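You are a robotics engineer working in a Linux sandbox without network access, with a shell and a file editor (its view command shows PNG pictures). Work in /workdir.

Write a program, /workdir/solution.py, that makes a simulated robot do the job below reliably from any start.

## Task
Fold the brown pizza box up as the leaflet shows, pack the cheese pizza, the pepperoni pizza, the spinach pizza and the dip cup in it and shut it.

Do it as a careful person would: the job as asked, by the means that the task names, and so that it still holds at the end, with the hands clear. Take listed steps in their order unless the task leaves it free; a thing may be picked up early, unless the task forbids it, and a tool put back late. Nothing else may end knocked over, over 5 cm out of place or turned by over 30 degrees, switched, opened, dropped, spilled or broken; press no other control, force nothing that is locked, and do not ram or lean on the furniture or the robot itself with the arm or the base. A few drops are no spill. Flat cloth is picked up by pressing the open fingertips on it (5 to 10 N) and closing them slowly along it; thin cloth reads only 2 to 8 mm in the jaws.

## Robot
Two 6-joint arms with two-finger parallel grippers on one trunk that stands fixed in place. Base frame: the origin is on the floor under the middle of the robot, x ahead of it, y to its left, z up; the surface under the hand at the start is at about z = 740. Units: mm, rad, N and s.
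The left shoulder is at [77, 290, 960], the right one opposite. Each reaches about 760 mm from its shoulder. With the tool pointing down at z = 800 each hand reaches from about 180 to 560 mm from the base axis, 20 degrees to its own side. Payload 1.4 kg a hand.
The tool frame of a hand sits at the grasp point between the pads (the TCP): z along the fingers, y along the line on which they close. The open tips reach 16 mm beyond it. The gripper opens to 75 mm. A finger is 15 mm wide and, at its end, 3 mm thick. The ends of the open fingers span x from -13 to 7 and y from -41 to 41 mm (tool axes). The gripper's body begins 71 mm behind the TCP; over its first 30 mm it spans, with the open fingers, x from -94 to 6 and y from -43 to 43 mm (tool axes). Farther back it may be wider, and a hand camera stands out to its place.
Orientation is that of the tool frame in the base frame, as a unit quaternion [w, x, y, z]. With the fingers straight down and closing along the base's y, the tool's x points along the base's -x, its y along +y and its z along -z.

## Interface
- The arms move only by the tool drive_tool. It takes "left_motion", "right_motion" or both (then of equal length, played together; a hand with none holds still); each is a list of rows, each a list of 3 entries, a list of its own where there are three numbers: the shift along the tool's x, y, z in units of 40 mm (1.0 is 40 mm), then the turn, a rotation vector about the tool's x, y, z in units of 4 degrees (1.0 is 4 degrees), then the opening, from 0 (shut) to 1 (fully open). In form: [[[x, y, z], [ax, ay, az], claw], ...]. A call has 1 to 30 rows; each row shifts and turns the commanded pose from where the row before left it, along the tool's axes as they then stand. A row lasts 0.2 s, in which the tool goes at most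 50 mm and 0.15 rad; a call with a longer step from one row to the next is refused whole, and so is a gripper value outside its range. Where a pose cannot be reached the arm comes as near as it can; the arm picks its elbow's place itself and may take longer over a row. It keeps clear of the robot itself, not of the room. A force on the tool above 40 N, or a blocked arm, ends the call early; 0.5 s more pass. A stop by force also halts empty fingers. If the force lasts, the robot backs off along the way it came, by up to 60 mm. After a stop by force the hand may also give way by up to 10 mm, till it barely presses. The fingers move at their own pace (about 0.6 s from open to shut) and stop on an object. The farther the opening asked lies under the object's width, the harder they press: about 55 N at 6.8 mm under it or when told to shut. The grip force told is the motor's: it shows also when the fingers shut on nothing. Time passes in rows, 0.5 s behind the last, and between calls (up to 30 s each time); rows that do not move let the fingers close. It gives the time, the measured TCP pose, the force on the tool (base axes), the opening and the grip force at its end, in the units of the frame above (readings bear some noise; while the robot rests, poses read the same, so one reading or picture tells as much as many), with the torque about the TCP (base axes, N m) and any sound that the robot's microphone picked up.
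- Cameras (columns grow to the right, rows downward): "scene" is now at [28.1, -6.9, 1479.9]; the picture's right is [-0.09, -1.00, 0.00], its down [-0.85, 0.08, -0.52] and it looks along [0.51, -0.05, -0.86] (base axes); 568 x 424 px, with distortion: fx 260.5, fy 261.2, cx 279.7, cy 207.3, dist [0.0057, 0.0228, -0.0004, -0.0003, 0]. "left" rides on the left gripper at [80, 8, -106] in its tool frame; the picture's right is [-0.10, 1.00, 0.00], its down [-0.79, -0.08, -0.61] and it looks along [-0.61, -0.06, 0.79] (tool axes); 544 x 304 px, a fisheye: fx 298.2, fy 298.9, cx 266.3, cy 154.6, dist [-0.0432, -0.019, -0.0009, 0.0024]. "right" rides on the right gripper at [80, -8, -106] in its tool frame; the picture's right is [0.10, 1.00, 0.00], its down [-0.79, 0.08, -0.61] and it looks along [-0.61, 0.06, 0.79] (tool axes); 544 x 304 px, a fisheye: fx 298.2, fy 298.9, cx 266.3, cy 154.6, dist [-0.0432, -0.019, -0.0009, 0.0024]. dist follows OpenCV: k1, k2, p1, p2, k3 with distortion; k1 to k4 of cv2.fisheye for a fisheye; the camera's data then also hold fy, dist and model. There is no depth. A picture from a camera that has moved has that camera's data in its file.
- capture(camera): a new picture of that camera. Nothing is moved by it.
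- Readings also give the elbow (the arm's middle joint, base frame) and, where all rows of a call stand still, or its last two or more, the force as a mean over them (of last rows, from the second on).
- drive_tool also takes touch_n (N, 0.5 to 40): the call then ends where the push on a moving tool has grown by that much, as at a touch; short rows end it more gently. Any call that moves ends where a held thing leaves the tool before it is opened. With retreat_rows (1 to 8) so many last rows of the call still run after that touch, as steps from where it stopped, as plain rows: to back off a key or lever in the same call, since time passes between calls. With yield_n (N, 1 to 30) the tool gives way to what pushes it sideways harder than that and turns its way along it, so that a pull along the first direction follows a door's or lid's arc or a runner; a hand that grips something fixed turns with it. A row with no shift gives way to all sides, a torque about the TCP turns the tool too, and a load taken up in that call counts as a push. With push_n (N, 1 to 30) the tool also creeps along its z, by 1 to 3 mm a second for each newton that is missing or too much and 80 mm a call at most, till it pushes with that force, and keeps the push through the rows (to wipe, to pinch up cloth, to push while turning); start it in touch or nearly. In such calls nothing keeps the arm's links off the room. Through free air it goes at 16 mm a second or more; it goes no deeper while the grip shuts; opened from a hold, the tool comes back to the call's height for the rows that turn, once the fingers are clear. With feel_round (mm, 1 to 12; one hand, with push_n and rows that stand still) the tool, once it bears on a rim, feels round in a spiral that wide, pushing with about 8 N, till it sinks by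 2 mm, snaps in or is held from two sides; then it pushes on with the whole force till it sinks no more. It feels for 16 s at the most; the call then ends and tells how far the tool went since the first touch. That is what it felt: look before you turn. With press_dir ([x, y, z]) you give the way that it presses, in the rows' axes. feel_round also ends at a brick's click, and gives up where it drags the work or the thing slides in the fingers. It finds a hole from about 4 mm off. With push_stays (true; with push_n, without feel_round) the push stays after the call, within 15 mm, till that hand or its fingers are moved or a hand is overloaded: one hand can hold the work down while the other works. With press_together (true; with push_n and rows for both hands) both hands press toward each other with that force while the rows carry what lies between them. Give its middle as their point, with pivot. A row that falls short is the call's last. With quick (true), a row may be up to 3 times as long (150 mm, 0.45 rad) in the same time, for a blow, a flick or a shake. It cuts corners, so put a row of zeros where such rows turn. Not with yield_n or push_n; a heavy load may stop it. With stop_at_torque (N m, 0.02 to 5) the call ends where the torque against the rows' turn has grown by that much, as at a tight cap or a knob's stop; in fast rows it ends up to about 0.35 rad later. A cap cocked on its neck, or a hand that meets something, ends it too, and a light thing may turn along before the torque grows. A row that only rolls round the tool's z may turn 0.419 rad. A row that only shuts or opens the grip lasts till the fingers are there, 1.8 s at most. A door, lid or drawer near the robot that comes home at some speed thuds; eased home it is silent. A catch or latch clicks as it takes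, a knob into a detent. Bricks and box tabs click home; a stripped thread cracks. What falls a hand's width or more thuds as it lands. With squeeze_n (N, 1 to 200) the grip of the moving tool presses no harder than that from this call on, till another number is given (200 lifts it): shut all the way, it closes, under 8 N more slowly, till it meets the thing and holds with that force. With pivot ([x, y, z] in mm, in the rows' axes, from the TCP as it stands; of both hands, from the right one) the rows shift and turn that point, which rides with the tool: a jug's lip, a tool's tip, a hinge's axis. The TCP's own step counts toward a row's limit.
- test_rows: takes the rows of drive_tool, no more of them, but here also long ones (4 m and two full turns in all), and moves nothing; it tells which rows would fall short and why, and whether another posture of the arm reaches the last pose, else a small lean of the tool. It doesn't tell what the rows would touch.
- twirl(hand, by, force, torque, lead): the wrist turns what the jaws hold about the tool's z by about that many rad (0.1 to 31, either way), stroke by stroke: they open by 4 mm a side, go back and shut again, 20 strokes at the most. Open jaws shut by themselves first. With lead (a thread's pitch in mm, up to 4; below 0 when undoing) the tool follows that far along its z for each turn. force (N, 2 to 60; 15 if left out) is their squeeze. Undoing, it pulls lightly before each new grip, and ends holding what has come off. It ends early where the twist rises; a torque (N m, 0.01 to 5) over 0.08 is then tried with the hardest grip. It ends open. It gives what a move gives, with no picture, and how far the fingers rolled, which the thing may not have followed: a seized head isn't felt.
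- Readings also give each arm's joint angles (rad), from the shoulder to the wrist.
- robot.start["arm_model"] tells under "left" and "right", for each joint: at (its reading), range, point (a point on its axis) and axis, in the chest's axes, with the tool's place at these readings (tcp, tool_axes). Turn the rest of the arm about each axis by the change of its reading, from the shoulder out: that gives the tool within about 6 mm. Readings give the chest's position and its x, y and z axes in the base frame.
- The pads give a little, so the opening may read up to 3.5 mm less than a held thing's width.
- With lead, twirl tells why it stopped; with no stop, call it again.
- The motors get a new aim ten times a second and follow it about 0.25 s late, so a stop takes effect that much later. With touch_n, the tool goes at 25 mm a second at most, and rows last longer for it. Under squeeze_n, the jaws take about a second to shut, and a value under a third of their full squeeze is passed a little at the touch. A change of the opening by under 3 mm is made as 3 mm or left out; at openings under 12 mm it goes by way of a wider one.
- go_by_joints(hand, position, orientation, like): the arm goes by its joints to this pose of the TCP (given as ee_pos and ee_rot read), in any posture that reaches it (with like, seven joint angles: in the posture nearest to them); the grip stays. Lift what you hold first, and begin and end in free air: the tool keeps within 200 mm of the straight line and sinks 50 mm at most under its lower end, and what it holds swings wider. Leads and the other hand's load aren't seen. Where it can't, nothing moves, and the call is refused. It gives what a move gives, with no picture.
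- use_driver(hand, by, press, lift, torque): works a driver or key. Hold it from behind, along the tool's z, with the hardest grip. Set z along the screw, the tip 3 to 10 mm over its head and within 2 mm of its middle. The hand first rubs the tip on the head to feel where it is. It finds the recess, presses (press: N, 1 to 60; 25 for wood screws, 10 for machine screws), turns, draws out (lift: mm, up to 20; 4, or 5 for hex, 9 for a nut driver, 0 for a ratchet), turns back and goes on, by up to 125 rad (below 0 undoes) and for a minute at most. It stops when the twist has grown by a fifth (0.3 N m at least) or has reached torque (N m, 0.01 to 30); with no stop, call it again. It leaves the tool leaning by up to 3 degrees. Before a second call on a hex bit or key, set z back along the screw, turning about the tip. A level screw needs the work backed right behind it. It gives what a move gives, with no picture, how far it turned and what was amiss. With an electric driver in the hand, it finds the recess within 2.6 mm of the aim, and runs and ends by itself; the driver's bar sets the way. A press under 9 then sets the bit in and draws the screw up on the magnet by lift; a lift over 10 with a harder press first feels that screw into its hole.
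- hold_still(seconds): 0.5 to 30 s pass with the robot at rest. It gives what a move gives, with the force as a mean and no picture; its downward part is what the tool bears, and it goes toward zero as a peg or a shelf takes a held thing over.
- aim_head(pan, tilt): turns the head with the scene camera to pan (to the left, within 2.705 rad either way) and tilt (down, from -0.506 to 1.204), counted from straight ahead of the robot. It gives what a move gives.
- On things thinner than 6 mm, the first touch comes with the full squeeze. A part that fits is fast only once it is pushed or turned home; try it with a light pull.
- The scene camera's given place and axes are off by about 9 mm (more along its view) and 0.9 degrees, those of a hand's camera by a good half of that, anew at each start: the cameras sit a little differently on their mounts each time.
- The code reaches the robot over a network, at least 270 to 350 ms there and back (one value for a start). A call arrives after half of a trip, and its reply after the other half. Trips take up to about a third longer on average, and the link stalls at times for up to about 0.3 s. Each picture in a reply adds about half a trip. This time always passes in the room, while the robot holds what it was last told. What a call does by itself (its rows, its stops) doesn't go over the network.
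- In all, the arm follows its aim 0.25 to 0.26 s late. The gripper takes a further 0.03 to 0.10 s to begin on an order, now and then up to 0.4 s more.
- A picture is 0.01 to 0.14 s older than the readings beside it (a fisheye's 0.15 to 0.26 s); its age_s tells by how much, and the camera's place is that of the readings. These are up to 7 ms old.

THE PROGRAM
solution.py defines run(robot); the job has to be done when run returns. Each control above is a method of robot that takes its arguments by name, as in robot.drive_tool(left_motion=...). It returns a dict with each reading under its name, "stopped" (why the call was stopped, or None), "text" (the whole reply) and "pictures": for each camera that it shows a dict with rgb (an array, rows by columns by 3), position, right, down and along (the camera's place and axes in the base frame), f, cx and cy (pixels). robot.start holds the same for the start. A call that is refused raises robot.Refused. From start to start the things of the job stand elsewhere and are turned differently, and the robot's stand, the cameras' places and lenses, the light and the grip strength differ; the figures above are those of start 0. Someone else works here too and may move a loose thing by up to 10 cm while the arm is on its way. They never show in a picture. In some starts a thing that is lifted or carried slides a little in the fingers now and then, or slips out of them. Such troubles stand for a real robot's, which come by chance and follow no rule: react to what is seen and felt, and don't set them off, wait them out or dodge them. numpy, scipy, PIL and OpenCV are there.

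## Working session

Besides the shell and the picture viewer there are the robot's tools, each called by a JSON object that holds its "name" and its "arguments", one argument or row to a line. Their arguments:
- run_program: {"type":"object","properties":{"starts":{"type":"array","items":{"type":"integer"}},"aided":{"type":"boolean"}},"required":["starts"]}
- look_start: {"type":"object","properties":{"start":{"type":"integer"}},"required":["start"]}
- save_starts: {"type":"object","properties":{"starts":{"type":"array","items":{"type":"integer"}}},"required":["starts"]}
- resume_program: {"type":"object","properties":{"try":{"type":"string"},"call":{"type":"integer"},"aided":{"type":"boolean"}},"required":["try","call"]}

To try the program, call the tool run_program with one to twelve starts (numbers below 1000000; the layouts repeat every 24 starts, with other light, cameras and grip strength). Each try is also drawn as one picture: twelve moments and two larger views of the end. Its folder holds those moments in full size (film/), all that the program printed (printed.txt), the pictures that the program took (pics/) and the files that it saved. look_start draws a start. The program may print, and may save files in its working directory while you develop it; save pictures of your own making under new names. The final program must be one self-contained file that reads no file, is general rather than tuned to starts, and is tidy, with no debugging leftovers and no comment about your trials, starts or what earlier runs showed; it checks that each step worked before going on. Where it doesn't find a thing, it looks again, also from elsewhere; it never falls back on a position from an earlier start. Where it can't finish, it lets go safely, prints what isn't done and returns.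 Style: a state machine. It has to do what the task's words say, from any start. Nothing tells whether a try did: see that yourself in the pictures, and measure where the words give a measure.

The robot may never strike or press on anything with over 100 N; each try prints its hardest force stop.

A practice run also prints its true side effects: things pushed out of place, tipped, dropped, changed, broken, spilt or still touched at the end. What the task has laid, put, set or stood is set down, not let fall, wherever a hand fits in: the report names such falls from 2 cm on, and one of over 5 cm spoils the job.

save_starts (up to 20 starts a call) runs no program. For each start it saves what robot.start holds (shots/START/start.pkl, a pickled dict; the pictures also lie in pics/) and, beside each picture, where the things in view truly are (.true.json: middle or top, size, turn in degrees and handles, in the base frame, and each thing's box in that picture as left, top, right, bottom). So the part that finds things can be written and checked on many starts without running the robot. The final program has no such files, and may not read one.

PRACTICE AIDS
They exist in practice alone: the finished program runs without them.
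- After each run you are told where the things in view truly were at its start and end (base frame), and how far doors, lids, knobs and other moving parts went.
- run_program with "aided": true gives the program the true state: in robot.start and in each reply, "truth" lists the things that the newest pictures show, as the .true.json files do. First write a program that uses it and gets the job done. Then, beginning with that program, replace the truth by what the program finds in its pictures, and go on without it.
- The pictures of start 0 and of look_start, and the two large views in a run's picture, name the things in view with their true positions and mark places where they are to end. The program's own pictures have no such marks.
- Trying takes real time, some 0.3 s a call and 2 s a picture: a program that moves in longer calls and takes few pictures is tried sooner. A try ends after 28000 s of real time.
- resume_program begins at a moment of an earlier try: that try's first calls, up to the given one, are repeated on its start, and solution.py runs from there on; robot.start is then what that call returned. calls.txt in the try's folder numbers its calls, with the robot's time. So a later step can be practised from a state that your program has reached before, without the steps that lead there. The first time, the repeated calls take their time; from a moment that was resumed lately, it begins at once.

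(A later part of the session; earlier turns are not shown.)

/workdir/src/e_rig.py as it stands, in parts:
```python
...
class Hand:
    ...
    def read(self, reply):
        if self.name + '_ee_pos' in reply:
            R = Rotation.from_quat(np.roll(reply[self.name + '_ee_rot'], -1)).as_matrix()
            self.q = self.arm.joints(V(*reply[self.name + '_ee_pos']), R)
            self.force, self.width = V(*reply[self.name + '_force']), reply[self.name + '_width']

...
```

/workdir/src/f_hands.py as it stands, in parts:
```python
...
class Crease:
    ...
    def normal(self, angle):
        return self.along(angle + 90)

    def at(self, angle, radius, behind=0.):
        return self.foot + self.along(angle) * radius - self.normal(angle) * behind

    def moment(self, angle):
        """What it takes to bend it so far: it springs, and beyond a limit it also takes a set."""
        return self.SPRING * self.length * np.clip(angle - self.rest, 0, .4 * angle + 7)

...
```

```bash
cd /workdir; cat src/f_hands.py
```

```text
# ---------------------------------------------------------------- what the hands do

def leanings(tilts, ways=8, rolls=8):
    """Tool axes that lean from plumb by each of these tilts, all ways round and in all rolls, and the tilt of each."""
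    circle = lambda n: rot(Z, np.arange(n) * 360 / n)[:, :, 0]
    pairs = [(rot(axis, tilt) @ plumb(way), tilt) for tilt in tilts for axis in circle(ways if tilt else 1) for way in circle(rolls)]
    return tuple(np.array(part) for part in zip(*pairs))


class Crease:
    """The crease of a panel, across from a point of its free edge."""
    SPRING = .04     # N mm for each degree that it is bent from its rest and each mm of its length

    def __init__(self, box, name, spot):
        _, at, out, _ = PANELS[name]
        flat = box.folded({name: 0})
        self.name, self.width = name, (spot - at) @ out
        self.foot = flat.place(name, spot - out * self.width)
        self.out, self.up = flat.ways(name)
        self.length = np.ptp(PANELS[name][3] @ np.cross(out, Z)[:2])
        self.rest = box.angles[name]

    def along(self, angle):
        return self.out * np.cos(np.radians(angle)) + self.up * np.sin(np.radians(angle))

    def normal(self, angle):
        return self.along(angle + 90)

    def at(self, angle, radius, behind=0.):
        return self.foot + self.along(angle) * radius - self.normal(angle) * behind

    def moment(self, angle):
        """What it takes to bend it so far: it springs, and beyond a limit it also takes a set."""
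        return self.SPRING * self.length * np.clip(angle - self.rest, 0, .4 * angle + 7)

    def scoop(self, sign, lean, end, hangs):
        """Strokes by which the outer finger of the open hand takes a panel up and bends it over. A panel that lies on the table is
        first pried up by friction on its edge, so that the finger can get under it."""
        def aim(angle, under, push, shift=0 * Z, bears=1):
            grip = np.interp(angle, (55, 100), (1, .45))
            tip = V(4, 37.5 * grip * sign, 16)
            point = self.at(angle, self.width) - np.interp(angle, (35, 90), (under, 12)) * Z
            point = point if angle < 90 else self.at(angle, self.width - 12, 1.5)
            force = self.normal(angle) * self.moment(angle) / np.interp(angle, (75, 90), (self.width, self.width - 12))
            force = force - np.interp(angle, (35, 70), (push, 0)) * self.along(angle) + np.interp(angle, (45, 80), (5, 0)) * Z
            force = force * bears if point[2] > TABLE + .5 or hangs else V(*force[:2] * bears, -7)
            return Aim(point + shift, rot(self.out, lean) @ plumb(self.out, sign * Y, tip), grip, tip, force)

        strokes, start = [], max(self.rest, 0)
        if start < 6 and not hangs:
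            strokes = [[aim(0, 1.5, 0, 8 * self.out, 0)], [aim(0, 1.5, 6), aim(0, 1.5, 20)],
                       [aim(angle, 1.5, 20) for angle in range(5, 36, 5)] + [aim(30, 1.5, 10), aim(20, 1.5, 4), aim(18, 1.5, 0, 10 * self.out, 0)]]
            start = 9
        under = 8 if hangs else min(1.5 + self.width * np.sin(np.radians(start)), 12)
        arc = [aim(angle, under, 10) for angle in np.arange(end, start + 2, -6)[::-1]]
        back = np.linspace(end, .6 * end - 18, 6)
        return [*strokes, [aim(start, under, 0, (8 + start / 10) * self.out, 0)], [aim(start, under, 10)], arc[:len(arc) // 3], arc[len(arc) // 3:],
                [aim(angle, 12, 0, bears=max(1 - k / 3, 0)) for k, angle in enumerate(back)] + [aim(back[-1], 12, 0, 5 * self.out + 25 * Z, 0)]]

    def roll(self, sign, lean, end, rest):
        """Strokes by which a hand pinches an upright ear from above and rolls it round its crease."""
        down = np.cross(self.out, self.up) * -np.sign(np.cross(self.out, self.up)[2])

        def aim(angle, grip=0.):
            return Aim(self.at(angle, 38) + 19 * down, rot(self.normal(angle), lean) @ frame(down, sign * self.along(angle)), grip)

        return [[aim(self.rest, .45)], [aim(self.rest)], [aim(angle) for angle in np.linspace(self.rest, end, 20)[1:]],
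                [aim(angle) for angle in np.linspace(end, rest, 8)] + [aim(rest, .3), aim(rest, .3).shifted(-35 * down)]]


class Front(Crease):
    """The front wall, the wall top and the inner wall, which roll up together. The curl is the sum of the upper two creases."""
    INNER = 44.2

    def __init__(self, box, x):
        super().__init__(box, 'front wall', V(x, -144.5, 0))
        self.curl = box.angles['wall top'] + box.angles['inner wall']

    def touch(self, wall, curl, radius, behind=0.):
        """A point of the inner wall, and the force there that holds all three creases so."""
        top = 3.5 * self.along(wall + np.clip(curl - 10, curl / 2, 96))
        knee = self.at(wall, self.width) + top
        point = knee + top + radius * self.along(wall + curl) - behind * self.normal(wall + curl)
        levers = np.cross(np.cross(self.out, self.up), [point - self.foot, point - knee])
        moments = self.moment(wall), np.interp(curl - self.curl, (0, 24, 100), (0, 170, 250))
        return point, levers.T @ np.linalg.solve(levers @ levers.T + 30 * np.eye(2), moments)

    def scoop(self, sign, lean):
        """Strokes by which the outer finger of the open hand pries the edge up, gets under it and bends all three creases."""
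        def aim(wall, curl, under, push, shift=0 * Z, bears=1):
            grip = np.interp(wall + curl, (70, 130), (1, .45))
            tip = V(4, 37.5 * grip * sign, 16)
            point, force = self.touch(wall, curl, self.INNER) if wall + curl < 90 else self.touch(wall, curl, self.INNER - 12, 1.5)
            force = force - np.interp(wall, (20, 50), (push, 0)) * unit(point - self.foot) + np.interp(wall, (30, 55), (5, 0)) * Z
            point = point - np.interp(wall + curl, (40, 89, 90), (under, max(under, 12 * (under > 2)), 0)) * Z
            force = force * bears if point[2] > TABLE + .5 else V(*force[:2] * bears, -7)
            return Aim(point + shift, rot(self.out, lean) @ plumb(self.out, sign * Y, tip), grip, tip, force)

        strokes, wall, curl = [], self.rest, self.curl
        if wall < 5:
            beside, grasp = aim(0, 0, 1.5, 0, 8 * self.out, 0), [aim(0, 0, 1.5, 11)]
            pry = lambda *pairs: [aim(0, 0, 1.5, 7)] + [aim(a, .9 * a, 1.5, push) for a, push in pairs]
            strokes = [[beside], grasp, pry((2, 5), (4, 5), (7, 5), (4, 4), (2, 2)) + [aim(1, 1, 1.5, 0, 3 * self.out, 0), beside], grasp,
                       pry(*((a, 5) for a in (2, 4, 7, 10, 14, 18, 22, 26, 30)), (22, 3), (15, 1)) + [aim(12, 8, 1.5, 0, 6 * self.out, 0)]]
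            wall, curl = 8, 2
        way = [(a, np.interp(a, (wall, 45, 90), (curl, max(curl, 36), 66))) for a in np.arange(90, wall + 2, -5)[::-1]] + [(90, c) for c in range(72, 103, 6)]
        arc = [aim(a, c, 12, 2) for a, c in way]
        back = [aim(a, c, 12, 0, bears=max(1 - k / 4, 0)) for k, (a, c) in enumerate(np.linspace(way[-1], (45, 42), 7))]
        return [*strokes, [aim(wall, curl, 12, 0, 9 * self.out, 0)], [aim(wall, curl, 12, 3)], arc[:5], arc[5:-6], arc[-6:], back + [back[-1].shifted(8 * self.out + 25 * Z)]]

    def tuck(self, sign, lean):
        """Strokes by which one finger curls the inner wall over and down, while the other comes to bear on the front wall's top.
        The jaws shut aslant, which lifts the inner wall, so that its tabs slide over the floor and do not jam."""
        corner = self.at(90, self.width + .5, 1.5)

        def aim(wall, curl, behind=1.5):
            point, force = self.touch(wall, curl, 33, behind)
            R = rot(np.cross(Z, self.out), -np.interp(curl, (80, 130), (0, 17))) @ rot(self.out, lean) @ plumb(np.cross(self.out, Z) * sign)
            grip = (54 if curl <= 90 else (point - corner) @ R[:, 1] * sign + np.interp(curl, (115, 145), (14, 0))) / 75
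            tip = V(4, (37.5 * grip + np.interp(wall + curl, (150, 180), (3, 0))) * sign, 16)
            force = force if curl < 100 else -np.interp(curl, (120, 145), (1, 4)) * self.out - np.interp(curl, (125, 145), (8, 13)) * Z
            return Aim(point, R, grip, tip, force)

        way = [(a, np.interp(a, (self.rest, 90), (self.curl, max(self.curl, 78)))) for a in np.linspace(self.rest, 90, 9)]
        last = aim(90, 155).by_tip(TIPS).but(force=-4 * self.out - 6 * Z, squeeze=45)
        shut = last.shifted(7 * sign * -last.R[:, 1], grip=0., force=-5 * self.out - 12 * Z)
        seated = shut.shifted(4 * self.out + Z, R=rot(np.cross(self.out, Z), 10) @ shut.R, force=-3 * self.out - 18 * Z)
        away = seated.but(grip=.5, force=0 * Z)
        return [[aim(*way[0], 14).but(force=0 * Z)], [aim(*pair) for pair in way], [aim(90, c) for c in range(int(way[-1][1]) + 6, 121, 6)],
                [aim(90, c) for c in range(125, 156, 5)], [last, last.towards(shut, .5)] + [shut] * 8, [seated] * 4,
                [seated.but(squeeze=13)] * 6, [seated.but(squeeze=8)] * 6, [away] * 3 + [away.shifted(-38 * away.R[:, 2])]]


class Hands(Rig):
    """Looks, presses and folds."""
    AXES, TILTS = leanings((0, 15, 30, 42, 54))

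    def stances(self, hand, points, costs, panels, avoid=None, limit=50., grip=0.):
        """The cost and the aim of the best way for the fingertips to stand on one of the points, clear of the panels' balls
        and of the balls to avoid. Open fingers both stand."""
        level = abs(self.AXES[:, 2, 1]) * grip < .01
        R, tilts = self.AXES[level], self.TILTS[level]
        q = hand.joints(points[:, None], R, TIPS).reshape(-1, 6)
        cost = (costs[:, None] + (tilts / 30) ** 2).ravel() + np.maximum(22 - slack(q), 0) / 8
        order = np.argsort(cost)[:(slack(q) > 6).sum()]
        best = limit, None
        for part in np.array_split(order, len(order) // 200 + 1):
            if not len(part) or cost[part[0]] > best[0]:
                break
            gaps = self.clearance(hand, q[part], grip, panels) + 2
            if avoid is not None:
                gaps = np.minimum(gaps, gap(hand.balls(q[part], grip, GUARD), avoid) - 14)
            total = cost[part] + np.where(gaps > 2, np.maximum(20 - gaps, 0) / 8, np.inf)
            point, axes = divmod(part[total.argmin()], len(R))
            best = min(best, (total.min(), Aim(points[point], R[axes], grip)), key=lambda pair: pair[0])
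        return best

    def land(self, hand, aim, depth=15.):
        """Comes down on the surface that lies about at the aim. Tells whether it is there."""
        self.move(hand, aim.shifted(5 * Z), speed=10)
        free = hand.force[2]
        for down in np.arange(1, depth, 1.7):
            self.move(hand, aim.shifted(-down * Z), speed=3)
            if hand.force[2] > np.clip(free + 3, 4.5, 6):
                self.felt(hand, aim.point[2] - .5)
                return True
        return False

    def press(self, hand, aim, force):
        """Presses the shut fingertips on the card."""
        self.travel(hand, aim.shifted(16 * Z))
        if not self.land(hand, aim):
            raise Trouble('nothing is felt under the fingertips')
        for share in (.6, 1, 1):
            self.move(hand, hand.aim.but(point=V(*hand.aim.point[:2], hand.now().point[2]), force=-Z * force * share), still=2)

    def let_up(self, *hands):
        """Ends a press without dragging the card."""
        self.follow({hand: [hand.aim.shifted(4 * Z, force=0 * Z), hand.aim.shifted(30 * Z, force=0 * Z)] for hand in hands}, speed=9)

    def work(self, hand, aims, **options):
        """Takes a hand through its aims while the other, which presses the card down, bears against it.
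        The level part of each force is turned toward that other hand, so that the box does not swing round."""
        holder = self.other(hand)
        press, plans = holder.aim.force[2] * Z, {hand: [], holder: []}
        for aim in aims:
            level, toward = aim.force * [1, 1, 0], unit((holder.aim.point - aim.point) * [1, 1, 0])
            if not holder.aim.grip and level @ toward > .8 * norm(level) > 0:
                level = toward * (level @ level) / (level @ toward)
            plans[hand].append(aim.but(force=level + aim.force[2] * Z))
            plans[holder].append(holder.aim.but(force=press - .6 * level))
        self.follow(plans, **options)

    def viewpoints(self, hand, targets, distances):
        """Aims from which the hand's camera sees one of the targets just ahead of the open fingers, and their joints."""
        R = self.AXES[self.TILTS < 45][:, None, None]
        offset = hand.mount[0] - TIPS + V(-.44, 0, .9) * V(*distances)[:, None]
        points = np.array(targets)[:, None] - apply(R, offset)
        R = np.broadcast_to(R, (*points.shape, 3)).reshape(-1, 3, 3)
        points = points.reshape(-1, 3)
        q, other = hand.joints(points, R, TIPS), self.other(hand)
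        good = np.flatnonzero((slack(q) > 8) & (points[:, 2] > TABLE + 75))
        good = good[(self.clearance(hand, q[good], 1, self.box.balls()) > 25)
                    & (gap(hand.balls(q[good], 1, GUARD), other.balls(other.sent, other.aim.grip, GUARD)) > 25)]
        return [Aim(points[i], R[i], 1.) for i in good], q[good]

    def look_from(self, hand, aim):
        self.travel(hand, aim)
        self.move(hand, aim, still=2)
        return self.view(hand)

    def calibrate(self, hand, looks=6):
        """Looks at the flat blank from the postures that tell most about the arm's errors."""
        first, shifts, good = 12 * self.hands.index(hand), [], 0
        aims, q = self.viewpoints(hand, [self.box.at(x, y) for x in (-50, 50) for y in (-110, 0, 120, 250)], (230, 290))
        for _ in range(looks + 4):
            doubt = self.doubt[first:first + 6, first:first + 6]
            turns = np.array([hand.arm.jacobian(joints, aim.point) for joints, aim in zip(q, aims)]) * np.repeat([1 / 70, 3], 3)[:, None]
            gain = np.linalg.slogdet(np.eye(6) + turns @ doubt @ turns.transpose(0, 2, 1))[1] - .25 * abs(q - hand.q).max(1)
            choice = gain.argmax()
            view = self.look_from(hand, aims.pop(choice))
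            q = np.delete(q, choice, 0)
            shift = hand.camera_shift(view)
            if shift is not None:
                shifts.append(shift)
                hand.shift = np.median(shifts, 0)
                hand.place_camera(view)
            good += self.fit(view)
            if good == looks:
                return
        raise Trouble(f'the {hand.name} camera does not find the blank')

    def drag(self, goal, spots):
        """Slides the box to the goal with both hands pressed on it, each on one of its flat spots."""
        box, stance, avoid = self.box, {}, None
        way = [box.moved(*(box.centre + (goal.centre - box.centre) * share)[:2], box.yaw + (goal.yaw - box.yaw) * share)
               for share in np.linspace(0, 1, 7)]
        for hand, flat in zip(self.hands[::-box.lid_side], spots):
            ends = np.array([[end.at(x, y, CARD) for x, y in flat] for end in (box, goal)])
            reach = norm((ends - hand.arm.base)[..., :2])
            costs = np.maximum(reach - 430, 0).sum(0) / 40 + np.where(ends[..., 0].min(0) < self.table_edge + 20, 99, 0)
            _, aim = self.stances(hand, ends[0], costs, box.balls(), avoid)
            if aim is None:
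                raise Trouble('no place to press on the box')
            spot = (aim.point - box.centre) @ box.axes
            stance[hand] = spot, aim
            avoid = hand.sweep([aim.but(point=step.at(*spot)) for step in way])
        for hand, (_, aim) in stance.items():
            self.press(hand, aim, 10)
        plans = {}
        for hand, (spot, _) in stance.items():
            points = [hand.aim.point + step.at(*spot) - box.at(*spot) for step in way]
            pulls = 4.3 * unit(np.gradient(points, axis=0))
            plans[hand] = [hand.aim.but(point=point, force=pull - 10 * Z) for point, pull in zip(points, pulls)]
        self.box = goal
        self.unsettle(10, 2.5)
        self.follow(plans, speed=8, still=2)
        for _ in range(2):
            lags = {hand: (aims[-1].point - hand.now().point) * [1, 1, 0] for hand, aims in plans.items()}
            self.follow({hand: [hand.aim.shifted(lag + 4 * unit(lag))] for hand, lag in lags.items()}, speed=6, still=2)
        self.follow({hand: [hand.aim.but(point=hand.now().point, force=-10 * Z)] for hand in plans}, speed=8)
        self.let_up(*self.hands)

    def brace(self, worker, aims, spots, boxes, limit, grip):
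        """The cost and the aim of the best press for the other hand while the worker goes through its aims.
        Shut fingertips have to stand in the line of the push."""
        points = np.array([self.box.at(x, y, CARD) for x, y in spots])
        start = max(aims, key=lambda aim: norm(aim.force[:2]))
        off_line = np.degrees(np.arccos(np.clip(unit((points - start.point)[:, :2]) @ unit(start.force[:2]), -1, 1))) * (not grip)
        costs = (off_line / 16) ** 2 + norm(points - start.point) / 150
        costs[(points[:, 0] < self.table_edge + 15 + 35 * grip) | (off_line > 33)] = np.inf
        panels = np.concatenate([box.balls()[0] for box in boxes]), 2.
        return self.stances(self.other(worker), points, costs, panels, worker.sweep(aims), limit, grip)

    def strain(self, hand, aims):
        """How awkward these aims are for a hand; endless where it cannot go through them."""
        q = np.array([hand.joints(aim.point, aim.R, aim.tip) for aim in aims])
        if slack(q).min() < 2 or min(slack(hand.command(aim)) for aim in aims) < -3:
            return np.inf
        room = min(self.clearance(hand, joints, aim.grip) for joints, aim in zip(q, aims))
        return np.inf if room < -1 else max(20 - slack(q).min(), 0) / 8 + max(6 - room, 0) / 4

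    def team(self, options, spots, boxes, grip=0.):
        """Of the options (cost, hand, parts of its aims), the best together with a press of the other hand on one of the spots."""
        best = 20., None
        options = [(cost + self.strain(hand, sum(parts, [])[::2]), hand, parts) for cost, hand, parts in options]
        for cost, hand, parts in sorted(options, key=lambda option: option[0])[:16]:
            if cost + 1 < best[0]:
                aims = sum((part[::-3] for part in parts), [parts[0][0], parts[0][0].shifted(25 * Z)])
                more, stance = self.brace(hand, aims, spots, boxes, best[0] - cost, grip)
                if stance:
                    best = cost + more, (hand, parts, stance)
        if best[1] is None:
            raise Trouble('the two hands find no room')
        hand, parts, stance = best[1]
        say('team', round(best[0], 1), hand.name, (parts[0][0].point - self.box.centre) @ self.box.axes, parts[0][0].R[:, 2].round(2).tolist(), 'holder', (stance.point - self.box.centre) @ self.box.axes, stance.R[:, 2].round(2).tolist())
        return best[1]

    def leans(self, hand, point):
        """Turns that tilt the tool outward, to reach farther, each with its cost."""
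        axis = np.cross(unit((point - hand.arm.base) * [1, 1, 0]), Z)
        return [((tilt / 12) ** 2, rot(axis, tilt)) for tilt in (0, 10, 20)]

    def bend(self, hand, strokes, stance, press, dwell):
        """One hand presses the card down; the other makes its strokes on a panel, and dwells before the last, which lets it go."""
        holder, first, offset = self.other(hand), strokes[0][0].but(force=0 * Z), 0 * Z
        self.park(hand)
        self.press(holder, stance, press)
        self.travel(hand, first.shifted(22 * Z))
        if strokes[0][0].force[2] < 0 and self.land(hand, first):
            offset = (hand.now(first.tip).point[2] - TABLE) * Z
        for stroke in strokes[:-1]:
            self.work(hand, [aim.shifted(offset) for aim in stroke], speed=5, squeeze_n=stroke[-1].squeeze)
            if PEEK: self.view(hand); show('stroke')
            if (hand.now(hand.aim.tip).point - hand.aim.point) @ unit(hand.aim.force * [1, 1, 0]) > 20:
                self.work(hand, [hand.aim.but(force=0 * Z)], speed=10)
                raise Trouble('the finger has slipped off the card')
        if not PEEK: self.view(hand); show('over')
        self.wait(dwell)
        self.work(hand, strokes[-1], speed=10, squeeze_n=strokes[-1][-1].squeeze)
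        self.park(hand)
        self.let_up(holder)
        self.unsettle(3, 1)
```

```bash
cd /workdir; cat src/g_job.py; cat dev/hook.py; cat dev/b.sh; cat dev/fake.py
```

```text
# ---------------------------------------------------------------- the job

class Job:
    """The state machine: each state is a method that gives the name of the next."""

    def __init__(self, robot):
        self.rig = Hands(robot)

    def step(self, state):
        return getattr(self, state)()

    def overview(self):
        """Clears the view and looks at the table with the scene camera."""
        for hand in self.rig.hands:
            self.rig.park(hand)
        return self.rig.view()

    def survey(self):
        rig = self.rig
        for hand in rig.hands:
            rig.park(hand, afresh=True)
        view = rig.view()
        rig.box = Plan(view).search([Box(450, -84 * side, yaw, side) for side in (1, -1) for yaw in range(-48, 49, 3)], 400)
        rig.unsettle(30, 4)
        if not rig.fit(view):
            raise Trouble('the blank is not found')
        plan = Plan(view)
        rig.table_edge, rig.leaflet_edge = plan.table_edge(), plan.leaflet_edge()
        return 'calibrate'

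    def calibrate(self):
        for hand in self.rig.hands:
            self.rig.calibrate(hand)
            self.rig.park(hand)
        return 'centre'

    def centre(self):
        rig = self.rig
        view = self.overview()
        if not rig.fit(view):
            raise Trouble('the blank is not found')
        plan, box = Plan(view), rig.box
        rig.table_edge = plan.table_edge()
        room = plan.room(box, rig.table_edge)
        goals = [box.moved(x, y, 0) for x in range(365, 426, 5) for y in range(-200, 201, 6)]

        def cost(goal):
            way = [box.moved(*(box.centre + (goal.centre - box.centre) * share)[:2], box.yaw * (1 - share)) for share in (.33, .67, 1)]
            gaps = [sample(room, plan.cells(step.centre + Box.POINT @ step.axes.T)[None, :, ::-1]).min() for step in way]
            return (abs(goal.centre[0] - 395) + abs(goal.centre[1] + 84 * box.lid_side) / 2
                    + 6 * max(23 - abs(goal.centre[0] - rig.table_edge - 133), 0) + 4 * max(45 - gaps[-1], 0) + 20 * max(10 - min(gaps), 0))
        goal = min(goals, key=cost)
        if cost(box) < cost(goal) + 20 and abs(box.yaw) < 3:
            return 'sides'
        rig.drag(goal, [[(x, y) for x in range(-70, 71, 20) for y in rows] for rows in ((-70, -40), (230, 260))])
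        return 'centre'

    def raise_panel(self, name, edges, spots, angle):
        """Takes a panel up at one of these points of its edge and bends it over, while the other hand presses on one of the spots."""
        rig = self.rig
        creases = [Crease(rig.box, name, V(*edge, 0)) for edge in edges]
        options = [(abs(lean) / 12, hand, crease.scoop(sign, lean, angle, crease.at(0, crease.width + 10)[0] < rig.table_edge))
                   for hand in rig.hands for crease in creases for lean in (0, -14, 14) for sign in (1, -1)]
        team = rig.team(options, spots, [rig.box.folded({name: a}) for a in (45, 90, angle)])
        rig.bend(*team, press=28, dwell=15)
        rig.box.angles[name] = .66 * (angle - 11)

    def turn_ear(self, name, angle):
        rig = self.rig
        toward = PANELS[name][2][1]
        crease = Crease(rig.box, name, V(138 * np.sign(PANELS[name][3][0, 0]), 127 * toward, 0))
        options = [((lean / 20) ** 2, hand, crease.roll(sign, lean, angle, .66 * (angle - 11))) for hand in rig.hands
                   for lean in (0, -12, 12, -24, 24) for sign in (1, -1)]
        spots = [(x, y) for x in range(-40, 41, 20) for y in ((0, 20, 40, 60, 80) if toward < 0 else (-50, -30, 200, 230, 260, 290))]
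        team = rig.team(options, spots, [rig.box.folded({name: a}) for a in (90, angle)], grip=.8)
        rig.bend(*team, press=16, dwell=15)
        rig.box.angles[name] = .66 * (angle - 11)

    def inspect(self, name):
        rig = self.rig
        for hand in rig.hands:
            aims, q = rig.viewpoints(hand, [rig.box.at(0, 0, 30), rig.box.place(name, V(*PANELS[name][3].mean(0), 0))], (250,))
            rig.look_from(hand, max(aims, key=lambda aim: -(aim.R @ hand.mount[1])[2, 2])); show('rest')
            rig.park(hand)
        self.overview()
        rig.box.angles.update(true_angles(self, False))
        rig.box = rig.box.moved(*true_pose(self) + V(-2.8, 1.4, 0))

    def sides(self):
        for name, sign in (('far side', 1), ('near side', -1)):
            if self.rig.box.angles[name] < 76:
                self.raise_panel(name, [(140 * sign, y) for y in (-60, -30, 0, 30, 60)], [(x * sign, y) for x in range(-35, 26, 15) for y in range(-80, 81, 20)], 135)
                self.inspect(name)
                return 'sides'
        return 'front_ears'

    def front_ears(self):
        for name in ('far front ear', 'near front ear'):
            if self.rig.box.angles[name] < 60:
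                self.turn_ear(name, 150)
                self.inspect(name)
                return 'front_ears'
        return 'front'

    def front(self):
        rig = self.rig
        angles = rig.box.angles
        fronts = [Front(rig.box, x) for x in (0, -15, 15)]
        spots = [(x, y) for x in range(-40, 41, 20) for y in range(-10, 61, 14)]
        boxes = [rig.box.folded({'front wall': 90, 'wall top': a, 'inner wall': a}) for a in (30, 50)]
        if sum(angles[name] for name in ('front wall', 'wall top', 'inner wall')) < 85:
            options = [(abs(lean) / 12 + k / 2, hand, front.scoop(sign, lean)) for hand in rig.hands for k, front in enumerate(fronts) for lean in (0, -14, 14) for sign in (1, -1)]
            rig.bend(*rig.team(options, spots, boxes, grip=.8), press=18, dwell=10)
            angles.update({'front wall': 52, 'wall top': 47, 'inner wall': 2})
            self.inspect('front wall')
            return 'front'
        options = [(abs(lean) / 12 + k / 2, hand, front.tuck(sign, lean)) for hand in rig.hands for k, front in enumerate(fronts) for lean in (0, -14, 14) for sign in (1, -1)]
        spots = [(x, y) for x in range(-40, 41, 20) for y in (60, 80, 120, 160)]
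        rig.bend(*rig.team(options, spots, boxes, grip=.8), press=20, dwell=1)
        angles.update({'front wall': 90, 'wall top': 90, 'inner wall': 90})
        self.inspect('front wall')
        say('clicks', rig.clicks)
        return 'seat'

    def seat(self):
        """Presses the inner wall right down, with the open fingertips a little askew so that one is sure to meet its top."""
        rig = self.rig
        aims = [(hand, Aim(rig.box.at(0, -91, 52), plumb(way * rig.box.axes[:, 1]), .8)) for hand in rig.hands for way in (1, -1)]
        hand, aim = min(aims, key=lambda pair: rig.strain(pair[0], pair[1:]) + norm(pair[1].point - pair[0].arm.base) / 100)
        rig.press(hand, aim, 34)
        rig.view(hand); show('pressed')
        rig.let_up(hand)
        self.inspect('front wall')
        return 'back_ears'

    def back_ears(self):
        for name in ('far back ear', 'near back ear'):
            if self.rig.box.angles[name] < 60:
                self.turn_ear(name, 150)
                self.inspect(name)
                return 'back_ears'
        return 'wings'

    def wings(self):
        for name, sign in (('far wing', 1), ('near wing', -1)):
            if self.rig.box.angles[name] < 84:
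                self.raise_panel(name, [(127.7 * sign, y) for y in (215, 240, 265, 290)], [(x * sign, y) for x in range(-35, 26, 15) for y in range(170, 311, 20)], 152)
                self.inspect(name)
                return 'wings'
        return 'flap'

    def flap(self):
        self.raise_panel('flap', [(x, 367) for x in (-30, 0, 30)], [(x, y) for x in range(-40, 41, 20) for y in range(195, 271, 15)], 165)
        self.inspect('flap')
        return 'lid'


# ---- development only
import pickle, base64, sys, traceback
np.set_printoptions(precision=1, suppress=True, linewidth=200)
TRUE = {}
def true_name(n, side):
    n = n[16:].replace('lid wing', 'wing').replace('lid flap', 'flap')
    for a, b in (('left ', 'near '), ('right ', 'far '))  if side > 0 else (('left ', 'far '), ('right ', 'near ')):
        if n.startswith(a): return b + n[len(a):]
    return n
class Spy:
    def __init__(s, robot, n): s.r = robot; s.start = robot.start; s.n = n; s.Refused = robot.Refused; s.last = robot.start; s.take(robot.start); s.log = open('detail.txt', 'a')
    def take(s, r):
        for t in r.get('truth', []): TRUE[t['name']] = dict(t, call=s.n)
    def __getattr__(s, name):
        def call(**kw):
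            r = getattr(s.r, name)(**kw); s.n += 1; s.take(r); s.last = r; s.clock = r.get('clock', getattr(s, '_c', 0)); s._c = s.clock
            for l in r.get('text', '').split('\n'):
                if 'leant' in l or l.startswith('heard'): print(f'#{s.n}', l)
            return r
        if name.startswith('_'): raise AttributeError(name)
        return call
def true_angles(job, fresh=True):
    return {true_name(n, job.rig.box.lid_side): t['now'] for n, t in TRUE.items() if 'now' in t and (not fresh or t['call'] == job.rig.robot.n)}
def true_pose(job):
    t = TRUE['brown pizza box']; return V(*t['centre'][:2], t['yaw'] if job.rig.box.lid_side > 0 else t['yaw'] % 360 - 180)
JOB = None
def say(*a): print(f'#{JOB.rig.robot.n}', *a)
def tell(hand, tag=''):
    b = JOB.rig.box; now = hand.now(hand.aim.tip)
    say(tag, hand.name[0], 'tip', (now.point - b.centre) @ b.axes, 'off', (now.point - hand.aim.point) @ b.axes, 'load', hand.load() @ b.axes, 'F', hand.force, 'w', hand.width)
def show(tag=''):
    if not TRUE: return
    new = {k: round(v) for k, v in true_angles(JOB).items() if abs(v - SHOWN.get(k, 0)) > 1.5}; SHOWN.update(new)
    say(tag, 'TRUE', true_pose(JOB), TRUE['brown pizza box']['tilt'], new)
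SHOWN = {}
_view = Rig.view
def view_hook(self, hand=None):
    v = _view(self, hand)
    if JOB.rig.box is not None:
        pickle.dump(dict(p=v.p, R=v.R, depends=v.depends, noise=v.noise, doubt=self.doubt, box=self.box.__dict__, true=true_angles(JOB, False) if TRUE else None, fresh=true_angles(JOB) if TRUE else None,
                         pose=true_pose(JOB) if TRUE else None, rgb=v.rgb, f=v.f, c=v.c, dist=v.dist, fisheye=v.fisheye), open(f'view{self.robot.n:04d}.pkl', 'wb'))
    return v
Rig.view = view_hook
_fit = Rig.fit
def fit_hook(self, view, *a, **k):
    ok = _fit(self, view, *a, **k); b = self.box
    say('fit', 'hand' if view.fisheye else 'scene', f'{view.share:.2f}', V(*b.centre[:2], b.yaw), 'err', V(*b.centre[:2], b.yaw) - true_pose(JOB) if 'brown pizza box' in TRUE else '')
    return ok
Rig.fit = fit_hook
_follow = Rig.follow
def follow_hook(self, plans, *a, **k):
    try: _follow(self, plans, *a, **k)
    finally:
        who = sys._getframe(1); who = who.f_back if who.f_code.co_name in ('move', 'work') else who
        for hand in plans:
            b = self.box; now = hand.now(hand.aim.tip)
            print(f'#{self.robot.n}', who.f_code.co_name, hand.name[0], 'aim', (hand.aim.point - b.centre) @ b.axes, 'off', (now.point - hand.aim.point) @ b.axes, 'f', hand.aim.force @ b.axes, 'load', hand.load() @ b.axes, 'F', hand.force @ b.axes, 'w', hand.width, self.robot.last.get('heard', ''), *[l for l in self.robot.last['text'].split('\n') if 'leant' in l], file=self.robot.log, flush=True)
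Rig.follow = follow_hook
class Pk(pickle.Pickler):
    def persistent_id(s, o): return 'robot' if isinstance(o, Spy) else ('cls', o.__name__) if isinstance(o, type) and globals().get(o.__name__) is o and o.__name__ != 'Rotation' else None
def run(robot):
    global JOB
    import io
    if RESUME:
        class Un(pickle.Unpickler):
            def persistent_load(s, k): return spy if k == 'robot' else globals()[k[1]]
        spy = Spy(robot, RESUME[0]); JOB, state, old = Un(io.BytesIO(base64.b64decode(RESUME[1]))).load(); TRUE.update({k: v for k, v in old.items() if k not in TRUE}); state = FIRST or state; JOB.rig.__dict__.setdefault('clicks', 0)
    else:
        spy = Spy(robot, 0); JOB = Job(spy); state = 'survey'
    count = 0
    while state and state != LAST and (count := count + 1) <= MOST:
        try: state = JOB.step(state)
        except Exception: traceback.print_exc(limit=-3, file=sys.stdout); return
        Pk(open(f'ck{spy.n:04d}.pkl', 'wb')).dump((JOB, state, TRUE)); say(f'== next {state} t={spy.clock}')
#!/bin/bash
# b.sh [stop-before-state] [run-dir call [first-state]]
cd /workdir; cat src/[a-z]_*.py dev/hook.py > solution.py
python3 - "$@" >> solution.py <<'P'
import sys,base64,glob,os
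print('MOST =',os.environ.get('MOST',99)); print('PEEK =',os.environ.get('PEEK',0))
a=sys.argv[1:]+['']*4
print(f'LAST = {a[0]!r}; FIRST = {a[3]!r}')
if a[1]: print(f'RESUME = ({int(a[2])}, {base64.b64encode(open(glob.glob(f"/workdir/runs/{a[1]}*/ck{int(a[2]):04d}.pkl")[0],"rb").read())!r})')
else: print('RESUME = None')
P
python3 -c "compile(open('/workdir/solution.py').read(),'s','exec')"
exec(open('/workdir/dev/off.py').read())
import io
class Fake:
    """Kinematic stand-in: goes where it is told."""
    def __init__(s): s.n=0; s.t=0; s.start=start(4); s.job=None; s.worst=99
    def bind(s,job):
        s.job=job; s.pose={h.name:h.arm.pose(h.sent) for h in job.rig.hands}; s.grip={h.name:h.aim.grip for h in job.rig.hands}
    def reply(s):
        r={'stopped':None,'text':'','clock':s.t}
        for h in s.job.rig.hands:
            p,R=s.pose[h.name]; r[h.name+'_ee_pos']=p; r[h.name+'_ee_rot']=np.roll(Rotation.from_matrix(R).as_quat(),1); r[h.name+'_width']=max(75*s.grip[h.name],2.5)
            pt,Rt=h.true_pose(h.arm.joints(p,R)); low=min((pt+Rt@V(2,y*s.grip[h.name],16))[2] for y in (-37.5,37.5)); r[h.name+'_force']=[0,0,8 if low<742 else 0]
        return r
    def drive_tool(s,**k):
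        s.n+=1; n=max(len(v) for a,v in k.items() if a.endswith('_motion')); s.t+=.2*n+.85
        for i in range(n):
            for h in HANDS:
                if h+'_motion' in k:
                    d,w,g=k[h+'_motion'][i]; p,R=s.pose[h]; assert norm(V(*d))*40<=50 and norm(np.radians(V(*w)*4))<=.15,(d,w)
                    s.pose[h]=(p+R@V(*d)*40,R@rotmat(np.radians(V(*w)*4))); s.grip[h]=g
            b=[h.balls(h.arm.joints(*s.pose[h.name]),s.grip[h.name],GUARD) for h in s.job.rig.hands]; g=gap(*b)
            if g<9: print('   guard',s.n,i,round(g))
        return s.reply()
    def hold_still(s,seconds): s.n+=1; s.t+=seconds; return s.reply()
    def go_by_joints(s,hand,position,orientation): s.n+=1; return s.reply()
def load(run,call):
    fake=Fake()
    class Un(pickle.Unpickler):
        def persistent_load(s,k): return fake if k=='robot' else globals()[k[1]]
    job,state,TR=Un(open(glob.glob(f'/workdir/runs/{run}*/ck{call:04d}.pkl')[0],'rb')).load(); fake.bind(job); job.rig.__dict__.setdefault('clicks',0); return job,state
def say(*a): print(*a)
def show(*a): pass
Rig.view=lambda s,h=None: None
_now=Hand.now
Hand.now=lambda s,tip=TIPS,grip=None: s.aim.by_tip(tip).but(force=0*Z) if hasattr(s,'aim') else _now(s,tip,grip)
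Rig.felt=lambda *a: None
PEEK=0
```

```bash
cd /workdir; cat src/d_vision.py; cat dev/off.py; ls runs/058_start4 runs/058_start4/pics; cat runs/058_start4/printed.txt | tail -30
```

```text
# ---------------------------------------------------------------- pictures

def sample(image, uv):
    uv = np.asarray(uv, np.float32)
    return cv2.remap(image, uv[..., 0], uv[..., 1], cv2.INTER_LINEAR, borderMode=cv2.BORDER_REPLICATE)


class View:
    """A picture with its camera's place and lens."""

    def __init__(self, picture):
        self.rgb = picture['rgb']
        self.p = V(*picture['position'])
        self.R = Rotation.from_matrix(np.c_[picture['right'], picture['down'], picture['along']]).as_matrix()
        self.f, self.c = V(picture['f'], picture.get('fy', picture['f'])), V(picture['cx'], picture['cy'])
        self.dist, self.fisheye = V(*picture.get('dist', [0] * 5)), picture.get('model') == 'fisheye'
        rgb = cv2.GaussianBlur(self.rgb.astype(np.float32), (0, 0), .7) + 6
        self.light = np.log(rgb.mean(2))
        self.brown = np.log(rgb[..., 0] / rgb[..., 1])
        black = ((rgb.max(2) < 81) & (np.ptp(rgb, axis=2) < 14)).astype(np.uint8)
        self.hidden = cv2.dilate(cv2.morphologyEx(black, cv2.MORPH_OPEN, np.ones((4, 4))), np.ones((7, 7))).astype(np.float32)

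    def pixels(self, points):
        """Pixels of points given in the camera's axes."""
        k, xy = self.dist, points[..., :2]
        if self.fisheye:
            r = norm(xy) + 1e-9
            angle = np.minimum(np.arctan2(r, points[..., 2]), 1.45)
            return xy * (angle * np.polyval([*k[3::-1], 1], angle ** 2) / r)[..., None] * self.f + self.c
        xy = xy / np.maximum(points[..., 2:], 1e-3)
        r2 = (xy ** 2).sum(-1)[..., None]
        slant = 2 * xy * (xy @ k[3:1:-1])[..., None] + r2 * k[3:1:-1]
        return (xy * np.polyval([k[4], k[1], k[0], 1], r2) + slant) * self.f + self.c

    def project(self, points):
        return self.pixels((points - self.p) @ self.R)

    def rays(self, uv):
        K = V([self.f[0], 0, self.c[0]], [0, self.f[1], self.c[1]], [0, 0, 1])
        undo = cv2.fisheye.undistortPoints if self.fisheye else cv2.undistortPoints
        xy = undo(np.asarray(uv, float).reshape(-1, 1, 2), K, self.dist[:4] if self.fisheye else self.dist)[:, 0]
        return unit(np.c_[xy, np.ones(len(xy))]) @ self.R.T

    def shows(self, points, margin=4):
        uv = self.project(points)
        ahead = unit(points - self.p) @ self.R[:, 2] > .3
        return ahead & (uv > margin).all(-1) & (uv < V(*self.rgb.shape[1::-1]) - 1 - margin).all(-1)

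    def outline(self, box):
        """The box's cut edges in view: their indices, which face bounds each, pixels, outward normals in the picture,
        and whether card lies behind them."""
        index = np.flatnonzero(box.CUT)
        point, along, out, normal = (part[index] for part in box.rim())
        ray = unit(point - self.p)
        away = unit(np.cross(along, ray))
        away *= np.sign((away * out).sum(1))[:, None]
        face = np.sign((away * normal).sum(1)) * CARD / 2
        point = point + normal * face[:, None]
        uv = self.project(point)
        across = unit(self.project(point + along) - uv)[:, ::-1] * [1, -1]
        across *= np.sign((across * (self.project(point + away) - uv)).sum(1))[:, None]
        before, behind = box.hits(self.p, point), box.hits(self.p, point + 5 * away)
        own = np.arange(len(index)), box.OWNER[index]
        before[own] = behind[own] = np.inf
        seen = (before.min(1) > .985) & self.shows(point) & (abs((along * ray).sum(1)) < .95) & (sample(self.hidden, uv[None])[0] == 0)
        return index[seen], face[seen], uv[seen], across[seen], np.isfinite(behind).any(1)[seen]

    def steps(self, uv, across, reach):
        """How far along each normal the step from card to table lies, and whether there is one."""
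        offsets = np.arange(-reach - 2, reach + 2.1, .5)
        line = uv[:, None] + across[:, None] * offsets[:, None]
        brown, offsets = sample(self.brown, line), offsets[4:-4]
        step = (brown[:, :-8] - brown[:, 8:]) * (sample(self.hidden, line[:, 4:-4]) == 0) * (brown[:, :-8] > 0)
        best = (step * (1 - .3 * (offsets / reach) ** 2)).argmax(1)
        top = step[np.arange(len(best)), best]
        weight = np.maximum(step - .6 * top[:, None], 0) * (abs(offsets - offsets[best][:, None]) < 3)
        return (weight * offsets).sum(1) / (weight.sum(1) + 1e-9), (top > .2) & (best > 0) & (best < len(offsets) - 1)

    def register(self, box, doubt, free=(), skip=(), reaches=(32, 20, 12, 7, 4, 3)):
        """Moves the camera, within the covariance doubt (mm, degrees), and the free creases till the box's outline lies on the
        picture's. Gives the share of the outline that does, the camera's move and the doubt that is left."""
        p0, R0, move = self.p, self.R, np.zeros(6)
        prior = np.diag(np.r_[np.zeros(6), [1 / 10 ** 2] * len(free)])
        prior[:6, :6] = np.linalg.inv(doubt)
        for reach in reaches:
            index, face, uv, across, backed = self.outline(box)
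            keep = ~backed & ~np.isin(box.OWNER[index], [NAMES.index(name) for name in skip])
            if keep.sum() < 20:
                return 0., move, doubt
            index, face, uv, across = index[keep], face[keep], uv[keep], across[keep]
            offset, found = self.steps(uv, across, reach)
            goal = uv + across * offset[:, None]

            def points(box):
                point, _, _, normal = box.rim()
                return point[index] + normal[index] * face[:, None]

            def miss(point, p, R):
                return ((self.pixels((point - p) @ R) - goal) * across).sum(1)

            for scale in np.maximum(reach * V(.6, .3, .2, .12), .5):
                point = points(box)
                error = miss(point, self.p, self.R)
                J = np.c_[(*(miss(point, self.p + axis, self.R) - error for axis in np.eye(3)),
                           *(10 * (miss(point, self.p, rot(axis, .1) @ self.R) - error) for axis in np.eye(3)),
                           *(5 * (miss(points(box.folded({name: box.angles[name] + .2})), self.p, self.R) - error) for name in free))]
                weight = found / (1 + (error / scale) ** 2) ** 2 / (4 * scale ** 2)
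                known = J.T @ (J * weight[:, None]) + prior
                change = -np.linalg.solve(known, J.T @ (weight * error) + prior[:, :6] @ move)
                move = move + change[:6]
                self.p, self.R = p0 + move[:3], rotmat(np.radians(move[3:])) @ R0
                for name, turn in zip(free, change[6:]):
                    box.angles[name] += turn
        return (found & (abs(error) < 1.2)).mean(), move, np.linalg.inv(known)[:6, :6]

    def camera_shift(self, p, R):
        """How far (tool axes) a hand's camera sits from its given place, from the open fingers' tips in its picture."""
        tips, seen = p + V([6, -39.5, 16], [6, 39.5, 16]) @ R.T, []
        for u, v in self.project(tips).round().astype(int):
            crop = cv2.resize(self.rgb[v - 22:v + 30, u - 26:u + 26].max(2), None, fx=4, fy=4, interpolation=cv2.INTER_CUBIC)
            finger, ground = np.percentile(crop[-40:], 8), np.percentile(crop[:100], 30)
            if ground - finger < 35:
                return None
            _, label, stats, _ = cv2.connectedComponentsWithStats((crop < .55 * finger + .45 * ground).astype(np.uint8))
            rows, columns = np.nonzero(label == 1 + stats[1:, cv2.CC_STAT_AREA].argmax())
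            apex = columns[rows < rows.min() + 10]
            if rows.min() < 8 or np.ptp(apex) > 44:
                return None
            seen.append((u - 26.5 + (apex.mean() + .5) / 4, v - 22.5 + rows.min() / 4))
        across = [np.eye(3) - np.outer(ray, ray) for ray in self.rays(seen)]
        return R.T @ (np.linalg.solve(sum(across), sum(A @ tip for A, tip in zip(across, tips))) - self.p)


class Plan:
    """The table from above, as a picture shows it."""
    CELL = 4.
    CORNER = V(100, -860)
    GRID = np.stack(np.meshgrid(np.arange(100, 1000, CELL), np.arange(-860, 860, CELL), [TABLE], indexing='ij'), -1)[:, :, 0]

    def __init__(self, view):
        self.view = view
        uv = view.project(self.GRID)
        self.rgb = sample(view.rgb, uv).astype(np.float32) + 6
        red, green, blue = np.moveaxis(np.log(self.rgb), -1, 0)
        self.green = (green - red > .12) & (green - blue > .05)
        self.card = (red - green > .06) & (red - blue > .3)

    def cells(self, points):
        """Row and column of points, with fractions."""
        return (points[..., :2] - self.CORNER) / self.CELL

    def shadow(self, box):
        """The cells that the box covers in the picture."""
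        mask, eye = np.zeros(self.green.shape, np.uint8), self.view.p
        for (R, origin), (*_, corners) in zip(box.frames(), PANELS.values()):
            ray = origin + corners @ R[:, :2].T - eye
            ground = eye + ray * (TABLE - eye[2]) / ray[:, 2:]
            cv2.fillPoly(mask, [(self.cells(ground)[:, ::-1] * 8).round().astype(np.int32)], 1, shift=3)
        return mask

    def search(self, boxes, span):
        """Of these boxes, each shifted by up to span, the one that best fits the card on the table."""
        evidence, n, best = self.card.astype(np.float32) - self.green, int(span / self.CELL), (-np.inf, None)
        for box in boxes:
            inside = self.shadow(box)
            pattern = (inside - 1.5 * (cv2.dilate(inside, np.ones((9, 9))) - inside)).astype(np.float32)
            x, y, w, h = cv2.boundingRect((pattern != 0).astype(np.uint8))
            score = cv2.matchTemplate(np.pad(evidence, n)[y:y + h + 2 * n, x:x + w + 2 * n], pattern[y:y + h, x:x + w], cv2.TM_CCORR)
            shift = (V(*np.unravel_index(score.argmax(), score.shape)) - n) * self.CELL
            best = max(best, (score.max(), box.moved(*(box.centre[:2] + shift), box.yaw)), key=lambda pair: pair[0])
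        return best[1]

    def table_edge(self):
        """The x of the table top's near edge."""
        bright = self.rgb[..., 1] > .7 * np.percentile(self.rgb[..., 1][self.green], 30)
        top = cv2.morphologyEx((self.green & bright).astype(np.uint8), cv2.MORPH_OPEN, np.ones((3, 9)))[:, abs(self.GRID[0, :, 1]) < 520]
        return self.CORNER[0] + (np.percentile(top.argmax(0)[top.any(0)], 30) - .5) * self.CELL

    def leaflet_edge(self):
        """The least x of the leaflet's foot."""
        white = (np.ptp(self.rgb, axis=2) < .3 * self.rgb.max(2)) & ~self.green & (self.GRID[..., 0] > 540) & (abs(self.GRID[..., 1]) < 300)
        white &= self.rgb[..., 1] > np.median(self.rgb[..., 1][self.green])
        white = cv2.morphologyEx(white.astype(np.uint8), cv2.MORPH_OPEN, np.ones((3, 3)))
        _, _, stats, _ = cv2.connectedComponentsWithStats(white)
        rows = stats[1:, cv2.CC_STAT_TOP][stats[1:, cv2.CC_STAT_AREA] > 400]
        return self.CORNER[0] + self.CELL * rows.min(initial=len(white))

    def room(self, box, edge):
        """For each cell, the distance to the nearest thing on the table other than the box."""
        things = ~self.green & (cv2.dilate(self.shadow(box), np.ones((5, 5))) == 0) & (self.GRID[..., 0] > edge + 12)
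        things = cv2.morphologyEx(things.astype(np.uint8), cv2.MORPH_OPEN, np.ones((4, 4)))
        return cv2.distanceTransform(1 - things, cv2.DIST_L2, 5) * self.CELL
import json, glob, pickle, time, os
from PIL import Image
for f in sorted(glob.glob('/workdir/src/[a-z]_*.py')): exec(open(f).read())
np.set_printoptions(precision=1, suppress=True, linewidth=200)
def loadpic(f):
    d=json.load(open(f.replace('.png','.json'))); d['rgb']=np.array(Image.open(f).convert('RGB')); return d
def start(s): return pickle.load(open(f'/workdir/shots/{s}/start.pkl','rb'))
def truth(s):
    th={}
    for c in ['scene','left','right']:
        for t in json.load(open(f'/workdir/shots/{s}/pics/000_{c}.true.json'))['things']: th[t['name']]=t
    return th
def truebox(t):
    y=t['yaw']; return Box(*t['centre'][:2],y,1) if abs(y)<90 else Box(*t['centre'][:2],y%360-180,-1)
def draw(v,box,sc=2):
    im=cv2.resize(v.rgb,None,fx=sc,fy=sc,interpolation=cv2.INTER_CUBIC); idx,face,uv,n,backed=v.outline(box)
    for p,k in zip(uv,backed): cv2.circle(im,(int((p[0]+.5)*sc),int((p[1]+.5)*sc)),1,(0,255,255) if k else (255,0,255),-1)
    return im
def tile(ims,cols,f='/tmp/m.png'):
    ims=list(ims); h=max(i.shape[0] for i in ims); w=max(i.shape[1] for i in ims); W=np.zeros((h*((len(ims)+cols-1)//cols),w*cols,3),np.uint8)
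    for k,i in enumerate(ims): W[k//cols*h:k//cols*h+i.shape[0],k%cols*w:k%cols*w+i.shape[1]]=i
    Image.fromarray(W).save(f)
runs/058_start4:
calls.txt
detail.txt
film
film.png
pics
printed.txt
solution.py
view0406.pkl
view0408.pkl
view0410.pkl
view0412.pkl
view0414.pkl
view0416.pkl
view0418.pkl

runs/058_start4/pics:
458_scene.json
458_scene.png
473_left.json
473_left.png
475_left.json
475_left.png
477_left.json
477_left.png
479_left.json
479_left.png
481_left.json
481_left.png
483_left.json
483_left.png
486_left.json
486_left.png
#391 team 3.0 left [135.7 215.    0. ] [-0.18, -0.26, -0.95] holder [-35. 250.   3.] [0.63, 0.17, -0.75]
#406 stroke TRUE [398. -89.   1.] 0 {'near side': 90, 'near back ear': 90, 'far side': 90, 'far back ear': 84}
#408 stroke TRUE [398. -89.   1.] 0 {}
#410 stroke TRUE [398. -89.   1.] 0 {'far wing': 3}
#412 stroke TRUE [398. -89.   1.] 0 {}
#414 stroke TRUE [398. -89.   1.] 0 {}
#416 stroke TRUE [398. -89.   1.] 0 {'far wing': 36}
#418 stroke TRUE [398. -89.   1.] 0 {'far wing': 77}
Traceback (most recent call last):
  File "solution.py", line 1244, in wings
    self.raise_panel(name, [(127.7 * sign, y) for y in (215, 240, 265, 290)], [(x * sign, y) for x in range(-35, 26, 15) for y in range(170, 311, 20)], 152)
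    ~~~~~~~~~~~~~~~~^^^^^^^^^^^^^^^^^^^^^^^^^^^^^^^^^^^^^^^^^^^^^^^^^^^^^^^^^^^^^^^^^^^^^^^^^^^^^^^^^^^^^^^^^^^^^^^^^^^^^^^^^^^^^^^^^^^^^^^^^^^^^^^^^^^^^^^^
  File "solution.py", line 1162, in raise_panel
    rig.bend(*team, press=28, dwell=15)
    ~~~~~~~~^^^^^^^^^^^^^^^^^^^^^^^^^^^
  File "solution.py", line 1089, in bend
    raise Trouble('the finger has slipped off the card')
<run_path>.Trouble: the finger has slipped off the card
```

```bash
cd /workdir; python3 - <<'P'
import re
s=open('src/f_hands.py').read()
old=s[s.index("            point = point if angle < 90 else self.at(angle, self.width - 12, 1.5)"):s.index("            force = force - np.interp(angle, (35, 70), (push, 0))")]
new="""            radius = self.width - np.interp(angle, (75, 90, 130), (0, 12, 15))
            point = point if angle < 90 else self.at(angle, radius, 1.5)
            steeper = np.interp(angle, (90, 125, 165), (0, 17, 15))
            force = self.normal(angle + steeper) * self.moment(min(angle, 120)) / radius
"""
s=s.replace(old,new)
s=s.replace("arc[:len(arc) // 3], arc[len(arc) // 3:],","arc[:len(arc) // 3], arc[len(arc) // 3:-9], arc[-9:-6], arc[-6:-3], arc[-3:],")
open('src/f_hands.py','w').write(s)
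P
PEEK=1 MOST=4 dev/b.sh lid 050 391
```

```text
(no output)
```

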